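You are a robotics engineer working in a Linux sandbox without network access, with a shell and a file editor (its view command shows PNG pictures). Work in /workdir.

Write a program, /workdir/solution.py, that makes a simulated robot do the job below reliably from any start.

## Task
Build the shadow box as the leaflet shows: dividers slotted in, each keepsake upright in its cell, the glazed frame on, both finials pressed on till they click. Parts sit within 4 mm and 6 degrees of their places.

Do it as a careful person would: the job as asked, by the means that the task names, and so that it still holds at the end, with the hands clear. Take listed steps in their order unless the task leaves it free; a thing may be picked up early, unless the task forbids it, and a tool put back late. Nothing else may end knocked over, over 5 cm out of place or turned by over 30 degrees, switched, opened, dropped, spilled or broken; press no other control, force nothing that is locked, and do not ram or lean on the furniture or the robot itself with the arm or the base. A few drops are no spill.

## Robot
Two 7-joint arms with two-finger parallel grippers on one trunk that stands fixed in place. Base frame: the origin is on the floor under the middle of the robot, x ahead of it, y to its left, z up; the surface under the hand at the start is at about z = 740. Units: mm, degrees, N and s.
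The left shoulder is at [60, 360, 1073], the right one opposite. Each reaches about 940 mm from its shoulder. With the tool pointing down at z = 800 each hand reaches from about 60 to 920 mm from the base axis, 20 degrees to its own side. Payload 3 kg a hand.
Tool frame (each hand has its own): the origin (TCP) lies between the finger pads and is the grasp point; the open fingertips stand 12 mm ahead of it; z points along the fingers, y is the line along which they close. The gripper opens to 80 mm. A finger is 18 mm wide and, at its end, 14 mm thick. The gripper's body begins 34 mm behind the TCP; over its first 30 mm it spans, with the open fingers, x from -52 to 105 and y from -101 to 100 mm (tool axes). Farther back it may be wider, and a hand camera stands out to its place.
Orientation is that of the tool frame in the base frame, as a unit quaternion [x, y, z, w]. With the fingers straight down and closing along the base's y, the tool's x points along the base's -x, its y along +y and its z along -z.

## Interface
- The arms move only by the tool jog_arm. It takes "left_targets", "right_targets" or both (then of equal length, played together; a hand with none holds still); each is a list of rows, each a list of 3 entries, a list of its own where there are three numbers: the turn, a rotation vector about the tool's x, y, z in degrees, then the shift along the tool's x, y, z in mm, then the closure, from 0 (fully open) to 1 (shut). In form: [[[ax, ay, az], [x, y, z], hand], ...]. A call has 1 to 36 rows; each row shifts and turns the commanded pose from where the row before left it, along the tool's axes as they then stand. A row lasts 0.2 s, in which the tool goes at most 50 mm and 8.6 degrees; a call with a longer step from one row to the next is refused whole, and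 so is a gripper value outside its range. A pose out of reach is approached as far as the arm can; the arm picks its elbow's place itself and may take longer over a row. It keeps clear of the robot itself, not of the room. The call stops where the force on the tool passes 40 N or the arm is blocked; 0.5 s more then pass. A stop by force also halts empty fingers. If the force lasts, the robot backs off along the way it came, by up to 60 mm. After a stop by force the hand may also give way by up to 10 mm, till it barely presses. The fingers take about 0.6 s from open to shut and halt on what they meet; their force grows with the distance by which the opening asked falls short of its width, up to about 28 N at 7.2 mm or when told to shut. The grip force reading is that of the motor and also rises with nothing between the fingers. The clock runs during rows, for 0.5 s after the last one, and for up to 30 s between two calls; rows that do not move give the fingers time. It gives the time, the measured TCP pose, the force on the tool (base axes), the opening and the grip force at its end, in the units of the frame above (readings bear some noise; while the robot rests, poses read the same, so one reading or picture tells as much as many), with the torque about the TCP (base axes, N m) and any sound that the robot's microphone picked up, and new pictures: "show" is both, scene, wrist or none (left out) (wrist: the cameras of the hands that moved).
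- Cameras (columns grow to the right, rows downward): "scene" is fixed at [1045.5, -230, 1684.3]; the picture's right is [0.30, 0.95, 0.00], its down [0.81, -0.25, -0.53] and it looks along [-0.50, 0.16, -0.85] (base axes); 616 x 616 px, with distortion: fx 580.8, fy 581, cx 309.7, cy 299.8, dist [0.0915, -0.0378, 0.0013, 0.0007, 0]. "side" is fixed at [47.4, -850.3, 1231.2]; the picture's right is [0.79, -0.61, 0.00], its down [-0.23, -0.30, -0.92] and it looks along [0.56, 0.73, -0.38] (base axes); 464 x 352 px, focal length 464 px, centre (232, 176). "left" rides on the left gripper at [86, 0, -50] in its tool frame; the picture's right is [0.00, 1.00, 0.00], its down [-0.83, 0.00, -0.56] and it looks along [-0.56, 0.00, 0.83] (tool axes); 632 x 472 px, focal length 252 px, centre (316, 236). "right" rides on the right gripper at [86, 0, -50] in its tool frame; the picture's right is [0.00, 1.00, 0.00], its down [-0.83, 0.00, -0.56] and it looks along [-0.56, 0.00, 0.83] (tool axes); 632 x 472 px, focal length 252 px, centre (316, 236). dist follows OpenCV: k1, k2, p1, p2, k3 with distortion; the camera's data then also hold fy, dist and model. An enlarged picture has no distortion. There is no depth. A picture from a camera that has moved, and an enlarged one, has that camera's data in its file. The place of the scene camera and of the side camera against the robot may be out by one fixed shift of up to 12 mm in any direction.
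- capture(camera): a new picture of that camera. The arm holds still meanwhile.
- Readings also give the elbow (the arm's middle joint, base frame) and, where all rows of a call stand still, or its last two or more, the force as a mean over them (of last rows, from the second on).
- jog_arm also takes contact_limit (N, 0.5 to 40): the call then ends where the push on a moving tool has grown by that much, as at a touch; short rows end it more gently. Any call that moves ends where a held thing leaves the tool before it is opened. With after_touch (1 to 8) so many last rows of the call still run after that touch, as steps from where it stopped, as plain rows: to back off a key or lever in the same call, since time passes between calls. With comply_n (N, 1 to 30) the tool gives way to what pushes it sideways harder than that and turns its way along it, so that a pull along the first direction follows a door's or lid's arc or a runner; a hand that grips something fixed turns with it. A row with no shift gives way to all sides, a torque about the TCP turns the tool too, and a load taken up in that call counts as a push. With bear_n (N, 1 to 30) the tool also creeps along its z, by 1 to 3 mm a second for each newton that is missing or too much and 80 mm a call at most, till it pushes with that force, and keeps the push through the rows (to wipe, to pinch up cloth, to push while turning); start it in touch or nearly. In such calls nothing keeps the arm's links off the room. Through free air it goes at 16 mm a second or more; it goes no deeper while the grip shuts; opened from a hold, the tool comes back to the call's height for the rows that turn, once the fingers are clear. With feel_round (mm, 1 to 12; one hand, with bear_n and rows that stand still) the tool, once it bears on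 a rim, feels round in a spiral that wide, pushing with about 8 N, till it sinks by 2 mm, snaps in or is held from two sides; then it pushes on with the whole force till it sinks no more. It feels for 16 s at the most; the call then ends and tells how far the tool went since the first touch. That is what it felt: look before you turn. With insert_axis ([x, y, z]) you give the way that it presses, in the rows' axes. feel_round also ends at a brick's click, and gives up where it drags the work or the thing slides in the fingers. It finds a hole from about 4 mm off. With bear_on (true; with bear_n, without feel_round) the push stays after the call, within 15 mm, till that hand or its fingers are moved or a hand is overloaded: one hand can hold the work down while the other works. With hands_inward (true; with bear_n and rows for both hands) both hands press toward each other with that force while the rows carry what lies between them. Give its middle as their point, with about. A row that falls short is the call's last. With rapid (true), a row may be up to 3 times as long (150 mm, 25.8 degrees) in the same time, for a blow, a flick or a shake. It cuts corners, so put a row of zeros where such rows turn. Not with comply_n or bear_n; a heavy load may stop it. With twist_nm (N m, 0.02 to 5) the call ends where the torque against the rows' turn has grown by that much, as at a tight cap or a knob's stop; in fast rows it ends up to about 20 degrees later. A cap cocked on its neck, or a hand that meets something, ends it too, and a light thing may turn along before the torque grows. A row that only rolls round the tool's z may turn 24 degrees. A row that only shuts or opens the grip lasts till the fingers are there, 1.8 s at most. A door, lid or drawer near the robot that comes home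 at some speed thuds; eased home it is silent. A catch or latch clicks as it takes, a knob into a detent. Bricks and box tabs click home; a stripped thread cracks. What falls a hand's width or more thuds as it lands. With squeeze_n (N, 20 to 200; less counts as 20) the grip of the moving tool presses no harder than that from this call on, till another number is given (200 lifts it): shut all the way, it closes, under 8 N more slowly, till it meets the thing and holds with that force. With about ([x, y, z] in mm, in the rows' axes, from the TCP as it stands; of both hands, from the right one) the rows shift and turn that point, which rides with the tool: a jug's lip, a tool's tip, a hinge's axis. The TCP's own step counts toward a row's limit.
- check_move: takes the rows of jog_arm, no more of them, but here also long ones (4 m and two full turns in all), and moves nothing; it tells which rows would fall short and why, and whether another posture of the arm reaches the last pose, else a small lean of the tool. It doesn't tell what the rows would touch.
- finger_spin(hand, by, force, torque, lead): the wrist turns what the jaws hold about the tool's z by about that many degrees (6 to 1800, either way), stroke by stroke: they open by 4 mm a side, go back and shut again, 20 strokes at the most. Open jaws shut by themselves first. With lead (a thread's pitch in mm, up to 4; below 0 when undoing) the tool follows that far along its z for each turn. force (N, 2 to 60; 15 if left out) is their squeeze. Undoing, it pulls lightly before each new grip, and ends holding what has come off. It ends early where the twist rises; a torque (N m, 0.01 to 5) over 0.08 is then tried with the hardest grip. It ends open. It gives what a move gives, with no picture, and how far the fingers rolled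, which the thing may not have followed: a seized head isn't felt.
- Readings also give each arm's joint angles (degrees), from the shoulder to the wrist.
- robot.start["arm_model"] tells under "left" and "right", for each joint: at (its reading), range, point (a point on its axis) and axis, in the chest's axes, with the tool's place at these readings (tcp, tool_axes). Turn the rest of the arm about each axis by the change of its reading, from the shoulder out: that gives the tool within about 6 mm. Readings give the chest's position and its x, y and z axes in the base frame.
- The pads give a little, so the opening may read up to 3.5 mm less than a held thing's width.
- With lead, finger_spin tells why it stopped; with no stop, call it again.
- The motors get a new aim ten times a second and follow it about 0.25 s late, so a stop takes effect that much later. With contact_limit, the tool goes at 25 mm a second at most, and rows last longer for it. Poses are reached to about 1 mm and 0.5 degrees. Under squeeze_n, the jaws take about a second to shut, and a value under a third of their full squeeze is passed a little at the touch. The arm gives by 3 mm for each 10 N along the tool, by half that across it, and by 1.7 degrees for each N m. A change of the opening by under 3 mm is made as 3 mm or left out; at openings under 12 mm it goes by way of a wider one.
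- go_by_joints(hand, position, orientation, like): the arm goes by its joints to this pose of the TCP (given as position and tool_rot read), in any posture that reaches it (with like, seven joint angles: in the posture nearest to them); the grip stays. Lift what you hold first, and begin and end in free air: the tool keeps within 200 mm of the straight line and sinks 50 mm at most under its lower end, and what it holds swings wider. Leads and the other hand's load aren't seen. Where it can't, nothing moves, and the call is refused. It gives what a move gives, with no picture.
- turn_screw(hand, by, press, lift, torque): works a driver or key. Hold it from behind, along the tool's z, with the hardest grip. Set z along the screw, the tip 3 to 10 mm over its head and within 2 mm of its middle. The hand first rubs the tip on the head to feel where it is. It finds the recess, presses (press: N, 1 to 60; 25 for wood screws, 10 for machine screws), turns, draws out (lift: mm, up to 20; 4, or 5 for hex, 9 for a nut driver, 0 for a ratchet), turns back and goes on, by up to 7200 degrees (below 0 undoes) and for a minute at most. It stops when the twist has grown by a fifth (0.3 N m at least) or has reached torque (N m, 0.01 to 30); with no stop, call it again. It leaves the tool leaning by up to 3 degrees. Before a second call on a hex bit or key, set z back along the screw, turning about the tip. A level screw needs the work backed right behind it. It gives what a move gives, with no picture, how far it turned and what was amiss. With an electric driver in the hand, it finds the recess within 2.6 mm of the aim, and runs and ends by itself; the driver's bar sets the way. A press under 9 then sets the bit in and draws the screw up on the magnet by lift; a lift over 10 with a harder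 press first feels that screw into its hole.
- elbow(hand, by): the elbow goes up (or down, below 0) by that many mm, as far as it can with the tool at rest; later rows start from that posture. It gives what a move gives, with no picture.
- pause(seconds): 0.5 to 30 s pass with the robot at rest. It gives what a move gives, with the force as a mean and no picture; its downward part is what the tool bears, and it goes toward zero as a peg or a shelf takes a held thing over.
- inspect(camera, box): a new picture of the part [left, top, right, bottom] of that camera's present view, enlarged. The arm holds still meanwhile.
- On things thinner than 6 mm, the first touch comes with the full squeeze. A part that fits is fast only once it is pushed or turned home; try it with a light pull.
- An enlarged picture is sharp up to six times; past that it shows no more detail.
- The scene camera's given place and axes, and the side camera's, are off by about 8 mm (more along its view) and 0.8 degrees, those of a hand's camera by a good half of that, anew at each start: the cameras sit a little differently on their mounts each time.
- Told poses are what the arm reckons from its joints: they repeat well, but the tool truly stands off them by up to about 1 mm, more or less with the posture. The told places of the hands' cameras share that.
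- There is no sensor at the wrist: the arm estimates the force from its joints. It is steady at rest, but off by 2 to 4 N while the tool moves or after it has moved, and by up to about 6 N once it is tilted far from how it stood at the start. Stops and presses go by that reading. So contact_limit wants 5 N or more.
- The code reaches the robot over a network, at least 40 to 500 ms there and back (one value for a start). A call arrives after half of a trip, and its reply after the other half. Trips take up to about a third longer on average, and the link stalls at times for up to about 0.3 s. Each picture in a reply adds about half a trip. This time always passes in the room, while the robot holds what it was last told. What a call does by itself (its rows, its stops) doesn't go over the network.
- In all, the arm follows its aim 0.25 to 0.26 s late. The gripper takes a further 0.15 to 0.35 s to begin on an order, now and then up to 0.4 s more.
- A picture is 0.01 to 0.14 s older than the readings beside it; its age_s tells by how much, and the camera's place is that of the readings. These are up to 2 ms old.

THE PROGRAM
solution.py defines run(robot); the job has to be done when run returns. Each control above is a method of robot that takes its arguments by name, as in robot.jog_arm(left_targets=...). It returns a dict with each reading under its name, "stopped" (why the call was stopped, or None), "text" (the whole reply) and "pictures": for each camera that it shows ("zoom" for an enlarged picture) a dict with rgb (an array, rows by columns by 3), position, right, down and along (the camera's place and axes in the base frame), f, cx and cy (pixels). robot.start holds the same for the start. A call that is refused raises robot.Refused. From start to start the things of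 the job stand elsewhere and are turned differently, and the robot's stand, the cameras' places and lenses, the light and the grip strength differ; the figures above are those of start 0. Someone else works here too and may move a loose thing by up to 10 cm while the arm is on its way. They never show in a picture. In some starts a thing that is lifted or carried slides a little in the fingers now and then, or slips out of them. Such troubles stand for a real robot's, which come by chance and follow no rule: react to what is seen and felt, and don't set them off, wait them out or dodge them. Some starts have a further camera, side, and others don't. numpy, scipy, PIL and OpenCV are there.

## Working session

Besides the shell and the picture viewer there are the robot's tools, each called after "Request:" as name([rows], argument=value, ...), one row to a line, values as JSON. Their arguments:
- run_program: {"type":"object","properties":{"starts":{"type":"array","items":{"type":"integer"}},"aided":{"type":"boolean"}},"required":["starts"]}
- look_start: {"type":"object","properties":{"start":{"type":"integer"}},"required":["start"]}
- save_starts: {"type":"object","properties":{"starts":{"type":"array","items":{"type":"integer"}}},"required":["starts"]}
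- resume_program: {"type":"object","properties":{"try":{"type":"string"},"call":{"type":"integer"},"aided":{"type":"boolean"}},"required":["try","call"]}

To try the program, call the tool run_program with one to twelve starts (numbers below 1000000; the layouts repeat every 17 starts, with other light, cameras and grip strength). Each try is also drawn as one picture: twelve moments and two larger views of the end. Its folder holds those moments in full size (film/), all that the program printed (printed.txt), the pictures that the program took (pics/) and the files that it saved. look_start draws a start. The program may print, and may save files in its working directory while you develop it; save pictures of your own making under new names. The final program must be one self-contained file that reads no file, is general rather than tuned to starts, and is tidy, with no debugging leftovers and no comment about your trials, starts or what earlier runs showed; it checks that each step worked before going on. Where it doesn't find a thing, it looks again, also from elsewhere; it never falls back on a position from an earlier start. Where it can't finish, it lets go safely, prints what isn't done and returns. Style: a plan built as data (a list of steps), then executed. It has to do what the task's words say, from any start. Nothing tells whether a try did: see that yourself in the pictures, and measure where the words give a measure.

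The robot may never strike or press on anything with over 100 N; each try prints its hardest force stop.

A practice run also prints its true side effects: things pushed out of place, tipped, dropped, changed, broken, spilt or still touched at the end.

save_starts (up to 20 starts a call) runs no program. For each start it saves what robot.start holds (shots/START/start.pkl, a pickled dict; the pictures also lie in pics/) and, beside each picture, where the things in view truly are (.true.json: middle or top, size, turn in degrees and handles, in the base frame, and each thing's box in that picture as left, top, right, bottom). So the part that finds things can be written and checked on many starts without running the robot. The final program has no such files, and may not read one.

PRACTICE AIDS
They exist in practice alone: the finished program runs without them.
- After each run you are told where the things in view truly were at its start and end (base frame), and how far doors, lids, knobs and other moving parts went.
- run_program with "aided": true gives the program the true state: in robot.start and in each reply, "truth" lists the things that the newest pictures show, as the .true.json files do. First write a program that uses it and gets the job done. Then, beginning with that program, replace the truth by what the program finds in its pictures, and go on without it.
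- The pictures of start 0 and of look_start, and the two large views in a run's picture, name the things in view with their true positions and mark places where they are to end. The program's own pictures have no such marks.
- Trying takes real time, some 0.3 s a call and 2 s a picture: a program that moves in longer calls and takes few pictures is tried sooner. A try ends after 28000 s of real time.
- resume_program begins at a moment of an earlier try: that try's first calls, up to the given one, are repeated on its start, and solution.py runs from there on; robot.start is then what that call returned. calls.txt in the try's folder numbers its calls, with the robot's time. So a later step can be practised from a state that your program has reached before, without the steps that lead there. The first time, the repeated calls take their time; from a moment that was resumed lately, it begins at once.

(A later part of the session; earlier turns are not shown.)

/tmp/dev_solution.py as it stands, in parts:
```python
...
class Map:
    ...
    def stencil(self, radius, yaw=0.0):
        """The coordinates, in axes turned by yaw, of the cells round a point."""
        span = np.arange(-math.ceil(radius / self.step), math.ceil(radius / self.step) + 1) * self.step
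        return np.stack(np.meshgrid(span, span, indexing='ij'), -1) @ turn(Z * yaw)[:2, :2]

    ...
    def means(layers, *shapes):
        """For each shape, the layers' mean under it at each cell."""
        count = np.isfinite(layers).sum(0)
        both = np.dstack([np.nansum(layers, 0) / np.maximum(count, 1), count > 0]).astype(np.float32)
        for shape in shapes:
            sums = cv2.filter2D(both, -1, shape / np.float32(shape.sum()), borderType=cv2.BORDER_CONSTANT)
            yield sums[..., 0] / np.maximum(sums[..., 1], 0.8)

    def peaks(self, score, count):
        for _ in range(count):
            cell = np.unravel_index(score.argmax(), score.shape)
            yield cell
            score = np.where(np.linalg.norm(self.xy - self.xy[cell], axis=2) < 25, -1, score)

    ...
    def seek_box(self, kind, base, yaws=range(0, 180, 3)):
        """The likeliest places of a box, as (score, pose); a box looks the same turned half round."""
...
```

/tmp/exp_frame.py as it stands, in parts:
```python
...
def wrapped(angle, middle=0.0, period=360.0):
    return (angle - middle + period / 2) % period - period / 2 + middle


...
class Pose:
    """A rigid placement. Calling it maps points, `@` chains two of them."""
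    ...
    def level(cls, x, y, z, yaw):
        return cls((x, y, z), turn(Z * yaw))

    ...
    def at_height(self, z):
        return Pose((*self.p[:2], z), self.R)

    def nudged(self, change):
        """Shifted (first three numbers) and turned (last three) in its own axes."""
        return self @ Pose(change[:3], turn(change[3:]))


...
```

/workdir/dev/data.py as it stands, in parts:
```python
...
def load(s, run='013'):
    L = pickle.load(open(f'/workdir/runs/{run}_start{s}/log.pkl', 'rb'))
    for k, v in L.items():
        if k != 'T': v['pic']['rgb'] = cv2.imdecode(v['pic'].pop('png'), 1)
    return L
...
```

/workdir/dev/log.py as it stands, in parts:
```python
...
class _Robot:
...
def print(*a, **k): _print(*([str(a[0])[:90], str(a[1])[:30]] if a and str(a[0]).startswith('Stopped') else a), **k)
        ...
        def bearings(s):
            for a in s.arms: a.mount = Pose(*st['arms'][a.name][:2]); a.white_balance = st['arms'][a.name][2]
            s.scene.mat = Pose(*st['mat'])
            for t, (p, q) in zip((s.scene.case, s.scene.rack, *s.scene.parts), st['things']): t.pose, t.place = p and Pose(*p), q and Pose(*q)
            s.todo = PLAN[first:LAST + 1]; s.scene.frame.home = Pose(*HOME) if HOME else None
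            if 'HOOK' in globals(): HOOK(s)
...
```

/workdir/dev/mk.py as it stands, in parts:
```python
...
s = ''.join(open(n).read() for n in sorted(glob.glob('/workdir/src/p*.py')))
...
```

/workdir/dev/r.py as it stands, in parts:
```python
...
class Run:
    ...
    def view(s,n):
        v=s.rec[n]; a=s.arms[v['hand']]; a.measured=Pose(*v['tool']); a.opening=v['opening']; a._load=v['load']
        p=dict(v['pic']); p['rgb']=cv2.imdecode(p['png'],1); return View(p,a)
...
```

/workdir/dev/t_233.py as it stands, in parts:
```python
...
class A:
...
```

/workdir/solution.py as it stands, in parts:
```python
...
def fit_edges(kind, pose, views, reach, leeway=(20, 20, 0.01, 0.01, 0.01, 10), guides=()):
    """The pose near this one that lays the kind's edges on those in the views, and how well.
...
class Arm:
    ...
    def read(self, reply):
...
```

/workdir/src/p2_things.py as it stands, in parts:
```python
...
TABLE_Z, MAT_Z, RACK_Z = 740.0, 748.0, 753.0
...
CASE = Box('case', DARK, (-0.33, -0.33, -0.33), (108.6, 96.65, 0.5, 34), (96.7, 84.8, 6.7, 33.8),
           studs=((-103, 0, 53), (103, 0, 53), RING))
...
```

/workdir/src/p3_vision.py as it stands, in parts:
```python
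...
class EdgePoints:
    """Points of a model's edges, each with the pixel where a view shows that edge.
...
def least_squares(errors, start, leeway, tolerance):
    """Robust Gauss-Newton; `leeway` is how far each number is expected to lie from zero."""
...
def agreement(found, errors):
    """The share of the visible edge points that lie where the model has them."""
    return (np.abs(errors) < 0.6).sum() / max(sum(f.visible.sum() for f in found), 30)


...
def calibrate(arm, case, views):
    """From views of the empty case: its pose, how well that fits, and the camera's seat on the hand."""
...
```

```bash
cd /workdir; cat > dev/t_233e.py <<'E'
import sys, glob
sys.path.insert(0,'/workdir/dev')
from t_233c import *
def cal2(arm, case, views, extra):
    case, x = case.at_height(MAT_Z), np.zeros(12+6)
    leeway = [4, 4, 8, 0.5, 0.5, 0.5, 30, 30, 0.5, 0.01, 0.01, 10]+list(extra)
    base=[(v.f,v.centre.copy()) for v in views]
    def setl(y):
        for v,(f,c) in zip(views,base):
            v.f=f*(1+y[12]/100); v.centre=c+y[13:15]*f/252
    def C(y): return case.nudged(y[6:12]).nudged([0,0,y[15],y[16],y[17],0])
    for span in [3,3,1.8,1.8,1.8,1.2,1.2]:
        arm.mount = Pose().nudged(x[:6]); setl(x)
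        found = [EdgePoints(view, CASE, C(x), span) for view in views]
        def errors(y):
            setl(y)
            return np.concatenate([f.errors(C(y), f.view.told.nudged(y[:6])) for f in found])
        x = least_squares(errors, x, leeway, span / 2.5)
    q=agreement(found,errors(x)); setl(x*0)
    return round(q,2),x[:6].round(2),x[12:].round(2),C(x).p.round(1)
for run,rounds in (('runs/070_start233',(0,1)),('runs/062_start216',(0,)),('runs/049_start203',(0,))):
  fs=[f for f in sorted(glob.glob(f'{run}/pics/*.png')) if not f.split('/')[-1].startswith('000')]
  for r in rounds:
    g=fs[9*r:9*r+14]
    L,R=A('left'),A('right')
    views=[load(f,L if 'left' in f else R) for f in g[:4]]
    score,mat,chart=bearings(views,[L,R])
    arm,own=(L,g[9:14]) if '203' in run else (R,g[4:9])
    own=[load(f,arm) for f in own]
    guess=Pose.level(489.5,0,MAT_Z,-90) if '203' not in run else chart.seek_box(CASE,MAT_Z)[0][1]@Pose.level(0,0,0,90)
    case,q,m=calibrate(arm,guess,own)
    for v in own: v.told=v.told@m
    print(run,r,round(q,2))
    e=1e-3
    for name,extra in (('f',(3,e,e,e,e,e)),('pp',(e,5,5,e,e,e)),('f+pp',(3,5,5,e,e,e)),('z',(e,e,e,5,e,e)),('tilt',(e,e,e,e,2,2)),('z+tilt',(e,e,e,5,2,2))):
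        print('  ',name,*cal2(arm,case,own,extra))
E
python dev/t_233e.py
```

```text
runs/070_start233 0 0.64
   f 0.64 [-0.16  0.58 -0.52  0.09  0.05 -0.08] [ 0.19 -0.   -0.   -0.    0.    0.  ] [491.4   1.1 747.9]
   pp 0.64 [-0.39  0.35  0.04  0.14 -0.01 -0.1 ] [ 0.   -0.52 -0.43 -0.    0.    0.  ] [491.4   1.1 747.9]
   f+pp 0.64 [-0.4   0.35  0.01  0.14 -0.01 -0.1 ] [ 0.01 -0.54 -0.41 -0.    0.    0.  ] [491.4   1.1 747.9]
   z 0.77 [-0.1  -0.98  3.21  0.19  0.04 -0.05] [ 0.   -0.    0.   -3.95  0.    0.  ] [491.2   1.2 744. ]
   tilt 0.7 [-0.21 -0.58 -0.38 -0.12  0.07 -0.12] [ 0.   -0.   -0.   -0.    0.62  0.32] [491.3   1.  747.9]
   z+tilt 0.78 [-0.15 -2.07  2.31 -0.08  0.04 -0.01] [ 0.   -0.   -0.   -3.27  0.6   0.27] [491.2   1.  744.7]
runs/070_start233 1 0.59
   f 0.61 [-0.22 -0.03  2.84  0.09  0.07 -0.19] [-1.65 -0.    0.   -0.    0.    0.  ] [491.8   1.9 747.9]
   pp 0.59 [-0.05  0.45 -0.12  0.03  0.05 -0.04] [-0.    0.16  0.22 -0.    0.    0.  ] [491.7   2.3 747.9]
   f+pp 0.6 [-0.29  0.2   2.47  0.07  0.03 -0.2 ] [-1.4  -0.35  0.16 -0.    0.    0.  ] [491.7   2.  747.9]
   z 0.76 [ 0.06 -2.43  4.11  0.06  0.02 -0.04] [-0.   0.   0.  -5.1  0.   0. ] [491.5   2.3 742.9]
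   tilt 0.68 [-0.29 -1.14 -1.37 -0.17  0.06 -0.02] [-0.    0.    0.   -0.    0.53  0.54] [491.3   1.5 747.9]
   z+tilt 0.81 [-0.04 -3.17  2.94 -0.05  0.03  0.01] [-0.    0.    0.   -5.02  0.35  0.55] [491.1   1.6 742.9]
runs/062_start216 0 0.9
   f 0.91 [ 0.01 -0.01 -0.15 -0.01  0.02 -0.08] [ 0.06 -0.    0.    0.    0.    0.  ] [4.905e+02 3.000e-01 7.481e+02]
   pp 0.9 [-0.02 -0.01 -0.02 -0.01  0.02 -0.08] [ 0.   -0.06 -0.    0.    0.    0.  ] [4.905e+02 3.000e-01 7.481e+02]
   f+pp 0.91 [-0.    0.   -0.2  -0.02  0.02 -0.08] [ 0.07 -0.04  0.06  0.    0.    0.  ] [4.905e+02 3.000e-01 7.481e+02]
   z 0.9 [ 0.03  0.09 -0.14 -0.    0.02 -0.08] [-0.   -0.    0.    0.24  0.    0.  ] [4.905e+02 3.000e-01 7.482e+02]
   tilt 0.92 [-0.01 -0.5  -0.22 -0.1   0.02 -0.05] [ 0.   -0.   -0.    0.    0.15  0.14] [4.905e+02 3.000e-01 7.481e+02]
   z+tilt 0.92 [ 0.02 -0.4  -0.35 -0.1   0.01 -0.04] [ 0.   -0.   -0.    0.26  0.16  0.14] [4.905e+02 3.000e-01 7.483e+02]
runs/049_start203 0 0.69
   f 0.7 [-0.27  0.   -0.52 -0.    0.06 -0.  ] [ 0.27 -0.    0.    0.   -0.   -0.  ] [738.7  49.7 748.1]
   pp 0.7 [-0.34  0.12 -0.06 -0.06  0.04 -0.01] [ 0.   -0.15  0.39  0.   -0.   -0.  ] [738.7  49.7 748.1]
   f+pp 0.7 [-0.31  0.14 -1.08 -0.08 -0.   -0.03] [ 0.44 -0.36  0.51  0.   -0.   -0.  ] [738.8  49.7 748.1]
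   z 0.7 [-0.35  0.45 -0.42  0.01  0.07 -0.  ] [ 0.   -0.    0.    0.75 -0.    0.  ] [738.7  49.7 748.8]
   tilt 0.69 [-0.49 -0.08  0.1  -0.01  0.09  0.01] [ 0.  -0.   0.   0.  -0.1  0. ] [738.7  49.7 748.1]
   z+tilt 0.71 [-0.38  0.28 -0.48 -0.02  0.07  0.  ] [ 0.   -0.    0.    0.78 -0.1   0.03] [738.7  49.7 748.8]
```

Request:
save_starts(starts=[233])

```text
shots/233: start.pkl, pics/000_scene.true.json, pics/000_right.true.json, pics/000_left.true.json, pics/000_side.true.json
```

```bash
cd /workdir; cat > dev/t_bear2.py <<'E'
import sys, glob, pickle, os
sys.argv=[sys.argv[0],'x']+sys.argv[1:]
sys.path.insert(0,'/workdir/dev')
from t_233 import *
from multiprocessing import Pool
def cal2(arm, case, views):
    case, x = case.at_height(MAT_Z), np.zeros(12)
    leeway = [4, 4, 8, 0.5, 0.5, 0.5, 30, 30, 8, 1, 1, 10]
    for span in [3,3,1.8,1.8,1.2,1.2]:
        arm.mount = Pose().nudged(x[:6])
        found = [EdgePoints(view, CASE, case.nudged(x[6:]), span) for view in views]
        def errors(y):
            return np.concatenate([f.errors(case.nudged(y[6:]), f.view.told.nudged(y[:6])) for f in found])
        x = least_squares(errors, x, leeway, span / 2.5)
    return round(float(agreement(found,errors(x))),2),x[8:11].round(1)
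def one(a):
    run,p,yaw=a
    cv2.setNumThreads(1)
    fs=[f for f in sorted(glob.glob(f'{run}/pics/*.png')) if not f.split('/')[-1].startswith('000')][:14]
    L,R=A('left'),A('right')
    views=[load(f,L if 'left' in f else R) for f in fs[:4]]
    score,mat,chart=bearings(views,[L,R])
    out=[]
    for arm,g in ((R,fs[4:9]),(L,fs[9:14])):
        own=[load(f,arm) for f in g]
        case,q,m=calibrate(arm,Pose.level(*p,yaw),own)
        for v in own: v.told=v.told@m
        out+=[round(float(q),2),*cal2(arm,case,own)]
    print(run[5:],*out,flush=True)
if __name__=='__main__':
    with Pool(2) as p: p.map(one,pickle.load(open('/tmp/bear.pkl','rb')),1)
E
time OMP_NUM_THREADS=1 OPENBLAS_NUM_THREADS=1 timeout 560 python dev/t_bear2.py
```

```text
035_start155 0.91 0.91 [-0.3 -0.1 -0. ] 0.85 0.86 [ 0.6 -0.2  0. ]
035_start158 0.89 0.91 [-0.  -0.2 -0.1] 0.9 0.9 [ 0.1 -0.1 -0. ]
035_start159 0.94 0.94 [-0.5 -0.  -0.1] 0.91 0.94 [0.8 0.1 0. ]
035_start160 0.91 0.92 [-0.1 -0.  -0.2] 0.86 0.9 [-1.   0.  -0.1]
035_start166 0.92 0.92 [-0.4 -0.1 -0. ] 0.84 0.87 [-0.2 -0.1 -0.1]
035_start161 0.93 0.93 [-0.1  0.  -0.1] 0.91 0.92 [-0.5 -0.  -0. ]
042_start170 0.94 0.95 [-0.2 -0.1 -0.1] 0.92 0.93 [-0.3 -0.  -0.1]
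035_start167 0.94 0.94 [ 0.2  0.1 -0. ] 0.83 0.84 [-0.6  0.2  0.1]
042_start172 0.94 0.95 [-0.6 -0.1 -0.1] 0.83 0.89 [-0.5 -0.1 -0.1]
042_start171 0.86 0.9 [-1.1 -0.1 -0.2] 0.85 0.86 [-0.5 -0.1 -0. ]
042_start173 0.84 0.88 [-0.4 -0.  -0.1] 0.91 0.91 [-0.2 -0.   0. ]
042_start177 0.9 0.89 [-0.  -0.1 -0. ] 0.88 0.91 [ 0.4 -0.1 -0. ]
042_start178 0.9 0.91 [ 0.2 -0.  -0.2] 0.89 0.89 [-0.8 -0.  -0. ]
042_start180 0.88 0.93 [-1.3 -0.  -0.2] 0.9 0.89 [-0.4  0.1  0. ]
043_start181 0.93 0.95 [-0.8  0.1 -0.1] 0.89 0.89 [-0.2  0.1  0. ]
043_start184 0.91 0.91 [ 0.  -0.1 -0. ] 0.9 0.91 [ 0.2 -0.1  0.1]
043_start187 0.91 0.91 [ 0.7  0.  -0.1] 0.81 0.86 [-1.2  0.1  0.1]
043_start186 0.9 0.92 [ 0. -0. -0.] 0.89 0.91 [-1.2  0.  -0. ]
043_start188 0.92 0.93 [ 0.1 -0.2  0. ] 0.83 0.86 [ 0.4 -0.2 -0.1]
043_start189 0.89 0.92 [-0.7 -0.1 -0.1] 0.86 0.88 [ 0.  -0.1 -0.1]
043_start190 0.88 0.9 [-0.4 -0.  -0.1] 0.91 0.91 [-0.8  0.  -0. ]
043_start191 0.9 0.91 [-0.3 -0.1 -0. ] 0.92 0.92 [-0.5  0.   0. ]
043_start192 0.86 0.9 [-0.1 -0.1 -0.1] 0.93 0.93 [-0.3 -0.1 -0. ]
049_start194 0.92 0.93 [ 0.1 -0.1 -0.1] 0.91 0.91 [ 0.3 -0.1  0.1]
049_start195 0.93 0.95 [-0.3 -0.1 -0. ] 0.85 0.92 [-1.3 -0.1 -0. ]
049_start196 0.92 0.93 [ 0.1 -0.1 -0. ] 0.85 0.87 [-0.4 -0.2 -0. ]
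049_start197 0.89 0.92 [ 0.5 -0.1  0.1] 0.89 0.89 [-0.   0.1  0.2]
049_start198 0.89 0.9 [-0.5 -0.  -0.1] 0.92 0.95 [-0.7  0.1  0.1]
049_start200 0.93 0.94 [ 0.8 -0.1 -0. ] 0.86 0.87 [-0.2  0.  -0.1]
049_start201 0.9 0.91 [-0.1 -0.1 -0. ] 0.86 0.87 [ 0.5 -0.   0.1]
049_start202 0.92 0.93 [ 0.5  0.1 -0.2] 0.88 0.88 [-0.3  0.2 -0.1]
049_start203 0.88 0.9 [-0.9  0.  -0.1] 0.69 0.71 [ 0.8 -0.1  0. ]
049_start204 0.86 0.9 [ 0.2 -0.1 -0.2] 0.87 0.9 [ 0.1  0.  -0.1]
062_start205 0.89 0.9 [-0.2 -0.1 -0.1] 0.87 0.88 [-0.2 -0.1 -0. ]
062_start206 0.86 0.87 [ 0.4 -0.1 -0.2] 0.86 0.88 [-1.   0.  -0.2]
062_start207 0.9 0.91 [-0.5  0.  -0. ] 0.9 0.9 [-0.4 -0.1  0. ]
062_start208 0.94 0.94 [-0.5 -0.   0. ] 0.92 0.93 [-0.6 -0.   0.1]
062_start209 0.81 0.86 [-1.  -0.2 -0.1] 0.91 0.92 [-0.8  0.   0. ]
062_start210 0.93 0.93 [-0.4 -0.   0. ] 0.93 0.93 [-0.4  0.  -0. ]
062_start211 0.93 0.92 [-0.5  0.1  0.1] 0.88 0.88 [-0.   0.   0.1]
062_start212 0.88 0.93 [-1.1  0.1 -0.3] 0.92 0.91 [-0.6  0.1  0.1]
062_start214 0.84 0.93 [-1.1 -0.  -0.4] 0.88 0.89 [-0.4 -0.  -0.1]
062_start215 0.89 0.91 [-0.1 -0.1 -0.1] 0.92 0.93 [ 0.3 -0.1 -0.2]
062_start216 0.9 0.92 [ 0.3 -0.1 -0.1] 0.88 0.88 [-0.2  0.   0.1]
063_start220 0.86 0.89 [ 0.5 -0.2 -0.1] 0.82 0.85 [-0.3 -0.3 -0.1]
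063_start221 0.85 0.91 [-0.1  0.2 -0.3] 0.9 0.9 [-0.4  0.1 -0.2]
063_start222 0.9 0.91 [-0.6 -0.1  0. ] 0.87 0.88 [-0.9  0.   0. ]
063_start224 0.9 0.91 [0.  0.1 0. ] 0.9 0.91 [-0.5  0.   0.1]
063_start225 0.91 0.93 [-0.1 -0.1 -0. ] 0.92 0.92 [-0.7 -0.  -0.1]
063_start227 0.92 0.93 [-0.1 -0.1 -0. ] 0.93 0.94 [-0.2 -0.1 -0. ]
063_start229 0.91 0.92 [-0.4 -0.1 -0.1] 0.88 0.88 [-0.8  0.  -0.1]
063_start230 0.88 0.88 [-0.8  0.1  0.1] 0.88 0.89 [-0.2 -0.1 -0. ]
065_start219 0.91 0.91 [ 0.4  0.1 -0.2] 0.82 0.84 [-0.6  0.1 -0.2]
065_start226 0.92 0.93 [-0.2 -0.1 -0.1] 0.9 0.93 [ 0.7 -0.1  0.1]
065_start228 0.9 0.93 [-0.2 -0.2 -0.1] 0.89 0.91 [-0.5 -0.1 -0.1]
070_start231 0.93 0.95 [-0.2 -0.  -0.1] 0.91 0.91 [-1.1  0.  -0.1]
070_start232 0.91 0.93 [ 0.4 -0.1 -0.1] 0.9 0.94 [ 1.2 -0.1 -0.1]
070_start234 0.91 0.91 [ 0.6 -0.1 -0.1] 0.81 0.86 [-0.4 -0.1 -0.2]
070_start235 0.93 0.94 [ 0.1 -0.1  0. ] 0.89 0.89 [-0.1 -0.1  0.1]
070_start236 0.91 0.93 [ 1.  -0.2 -0. ] 0.86 0.88 [-0.6 -0.1 -0.1]
070_start237 0.85 0.88 [-0.6  0.  -0.2] 0.85 0.89 [-0.8 -0.1 -0.3]
070_start238 0.91 0.92 [-0.4 -0.1 -0. ] 0.87 0.87 [-0.1 -0.1  0. ]
070_start239 0.88 0.89 [ 0.2 -0.  -0. ] 0.88 0.89 [ 0.7 -0.1 -0. ]
070_start240 0.88 0.89 [ 0.7 -0.1 -0.1] 0.85 0.86 [-0.8  0.  -0. ]
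070_start241 0.89 0.91 [-0.3  0.1 -0.2] 0.92 0.92 [ 0.1  0.1 -0.2]
070_start242 0.9 0.92 [-1.2 -0.1 -0.1] 0.91 0.92 [ 0.1 -0.1 -0. ]
real	1m7.039s
user	2m9.210s
sys	0m2.162s
```

```bash
cd /workdir; cat > dev/t_bear3.py <<'E'
import sys, glob, pickle, os
sys.argv=[sys.argv[0],'x']+sys.argv[1:]
sys.path.insert(0,'/workdir/dev')
from t_233 import *
from multiprocessing import Pool
def seek(self, kind, base, yaws=range(0, 180, 3)):
    layers = self.layers(kind.paint, base+kind.height)
    band = kind.half[0] - kind.inside[0]
    out={}
    for lname,lay in (('mean',layers),('min',np.fmin.reduce(layers)[None])):
      S_={k:[] for k in ('max','mean','in','far')}
      for yaw in yaws:
        along, across = np.moveaxis(kind.half - np.abs(self.stencil(np.hypot(*kind.half) + 20, yaw)), 2, 0)
        depth = np.minimum(along, across)
        flanks = [(np.abs(along + 10) < 5) & (across >= 0), (np.abs(across + 10) < 5) & (along >= 0), np.abs(depth - band - 22) < 8]
        on, *beside = self.means(lay, (depth >= 0) & (depth <= band), *flanks)
        S_['max'].append(on-np.max(beside,0)); S_['mean'].append(on-np.mean(beside,0)); S_['in'].append(on-beside[2]); S_['far'].append(on-np.maximum(beside[2],(beside[0]+beside[1])/2))
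      for k,scores in S_.items():
        score, best = np.max(scores, 0), np.argmax(scores, 0)
        out[lname+'/'+k]=[(score[cell], Pose.level(*self.xy[cell], base, yaws[best[cell]])) for cell in self.peaks(score, 2)]
    return out
def one(a):
    run,p,yaw,r=a
    cv2.setNumThreads(1)
    fs=[f for f in sorted(glob.glob(f'{run}/pics/*.png')) if not f.split('/')[-1].startswith('000')][9*r:9*r+4]
    L,R=A('left'),A('right')
    views=[load(f,L if 'left' in f else R) for f in fs[:4]]
    score,mat,chart=bearings(views,[L,R])
    return {k:(np.linalg.norm((c[0][1].p-p)[:2]),abs(wrapped(c[0][1].yaw-yaw,0,180)),c[0][0],c[0][0]-c[1][0]) for k,c in seek(chart,CASE,MAT_Z).items()}
if __name__=='__main__':
    jobs=[(*a,0) for a in pickle.load(open('/tmp/bear.pkl','rb'))]+[('runs/070_start233',np.array([490,0,748]),90,r) for r in range(3)]
    with Pool(2) as p: res=p.map(one,jobs,1)
    for k in res[0]:
        a=np.array([r[k] for r in res])
        print(k,'err med/90/max',np.percentile(a[:,0],[50,90,100]).round(),'yaw bad',(a[:,1]>10).sum(),'score min',a[:,2].min().round(2),'margin min/med',np.percentile(a[:,3],[0,50]).round(2),'233:',a[-3:,0].round())
E
time OMP_NUM_THREADS=1 OPENBLAS_NUM_THREADS=1 timeout 560 python dev/t_bear3.py; grep -n "seek_box" src/*
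```

```text
mean/max err med/90/max [13. 29. 43.] yaw bad 6 score min 0.24 margin min/med [0.   0.06] 233: [41. 22. 43.]
mean/mean err med/90/max [ 8. 19. 31.] yaw bad 2 score min 0.39 margin min/med [0.02 0.16] 233: [4. 6. 4.]
mean/in err med/90/max [11. 20. 26.] yaw bad 0 score min 0.51 margin min/med [0.11 0.29] 233: [5. 6. 9.]
mean/far err med/90/max [ 7. 24. 37.] yaw bad 9 score min 0.33 margin min/med [0.   0.11] 233: [4. 6. 4.]
min/max err med/90/max [ 8. 18. 38.] yaw bad 3 score min 0.3 margin min/med [0.02 0.18] 233: [2. 2. 4.]
min/mean err med/90/max [ 8. 18. 29.] yaw bad 1 score min 0.31 margin min/med [0.02 0.2 ] 233: [2. 2. 4.]
min/in err med/90/max [ 9. 19. 22.] yaw bad 0 score min 0.32 margin min/med [0.06 0.31] 233: [2. 2. 4.]
min/far err med/90/max [ 7. 17. 31.] yaw bad 2 score min 0.31 margin min/med [0.   0.17] 233: [1. 2. 4.]
src/p5_search.py:63:    def seek_box(self, kind, base, yaws=range(0, 180, 3)):
src/p5_search.py:83:            found = self.seek_box(kind, RACK_Z) + [(score, pose @ Pose((0, 13.5, 2), turn(X * 90)))
src/p5_search.py:84:                                                   for z in heights for score, pose in self.seek_box(kind.flat, z)]
src/p5_search.py:86:            found = [candidate for z in heights for candidate in self.seek_box(kind, z)]
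src/p8_looking.py:164:        score, mat = Map(views, (200, -650), (950, 650), 5).seek_box(MAT, TABLE_Z, range(84, 97, 3))[0]
src/p8_looking.py:177:        case = self.chart(views, []).seek_box(CASE, MAT_Z)[0][1]
src/p8_looking.py:222:            candidates = chart.seek_box(kind, base)
real	3m31.850s
user	6m49.040s
sys	0m5.039s
```

```bash
cd /workdir; python - <<'E'
import re
p='src/p5_search.py'; s=open(p).read()
old="""            flanks = [(np.abs(along + 10) < 5) & (across >= 0), (np.abs(across + 10) < 5) & (along >= 0),
                      np.abs(depth - band - 22) < 8]
"""
new="""            flanks = [np.abs(depth - band - 22) < 8]
            if kind is not CASE:    # its outer walls and its shadow are as dark as its rim
                flanks += [(np.abs(along + 10) < 5) & (across >= 0), (np.abs(across + 10) < 5) & (along >= 0)]
"""
assert old in s
open(p,'w').write(s.replace(old,new))
E
cat dev/mk.py | head -40; cp solution.py /tmp/keep.py; python dev/mk.py final; cp solution.py /tmp/new.py; cp /tmp/keep.py solution.py
cat > dev/t_bear4.py <<'E'
import sys, glob, pickle, os
sys.argv=[sys.argv[0],'x']+sys.argv[1:]
sys.path.insert(0,'/workdir/dev')
from t_233 import *
from multiprocessing import Pool
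def one(a):
    run,p,yaw,r=a
    cv2.setNumThreads(1)
    fs=[f for f in sorted(glob.glob(f'{run}/pics/*.png')) if not f.split('/')[-1].startswith('000')][9*r:9*r+4]
    L,R=A('left'),A('right')
    views=[load(f,L if 'left' in f else R) for f in fs[:4]]
    score,mat,chart=bearings(views,[L,R])
    g=chart.seek_box(CASE,MAT_Z)[0][1]
    out={'raw':g}
    for reach in (14,22,36): out[reach]=fit_edges(CASE,g,views,reach)[0]
    return {k:(np.linalg.norm((c.p-p)[:2]),abs(wrapped(c.yaw-yaw,0,180))) for k,c in out.items()}
if __name__=='__main__':
    jobs=[(*a,0) for a in pickle.load(open('/tmp/bear.pkl','rb'))]+[('runs/070_start233',np.array([490,0,748]),90,r) for r in range(3)]
    with Pool(2) as p: res=p.map(one,jobs,1)
    for k in res[0]:
        a=np.array([r[k] for r in res])
        print(k,'err med/90/max',np.percentile(a[:,0],[50,90,100]).round(),'yaw max',a[:,1].max().round(1),'233:',a[-3:,0].round())
E
time OMP_NUM_THREADS=1 OPENBLAS_NUM_THREADS=1 timeout 560 python dev/t_bear4.py /tmp/new.py
```

```text
"""mk.py [final] | [run:first:last[:call] ...]: assemble solution.py"""
import sys, glob, pickle, re
import numpy as np
s = ''.join(open(n).read() for n in sorted(glob.glob('/workdir/src/p*.py')))
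if sys.argv[1:] != ['final']:
    d = open('/workdir/dev/log.py').read(); R = []
    for spec in sys.argv[1:]:
        run, first, last, *call = spec.split(':'); first, last = int(first), int(last)
        states = pickle.load(open(f'/workdir/runs/{run}/log.pkl', 'rb'))['states']; n, st = states[first]; n = int(call[0]) if call else n
        line = [l for l in open(f'/workdir/runs/{run}/calls.txt') if re.match(rf'\s*{n}\b', l)][0]; print(run, 'resume at call', n, '|', line.strip()[:70])
        R.append((np.array([float(re.findall(r'\d+\.\d+', line)[0])]), first, last, n, st, states.get(13, (0, st))[1]['things'][15][0]))
    if R: d = d.replace('#RESUME#', f'RESUME = {pickle.dumps(R)!r}')
    s += d
open('/workdir/solution.py', 'w').write(s); compile(s, 'solution.py', 'exec')
raw err med/90/max [11. 20. 26.] yaw max 6.2 233: [5. 6. 9.]
14 err med/90/max [ 5. 10. 16.] yaw max 3.5 233: [3. 0. 4.]
22 err med/90/max [ 5.  9. 16.] yaw max 2.3 233: [3. 4. 5.]
36 err med/90/max [ 4.  9. 13.] yaw max 2.2 233: [3. 4. 5.]
real	1m28.377s
user	2m49.489s
sys	0m2.502s
```

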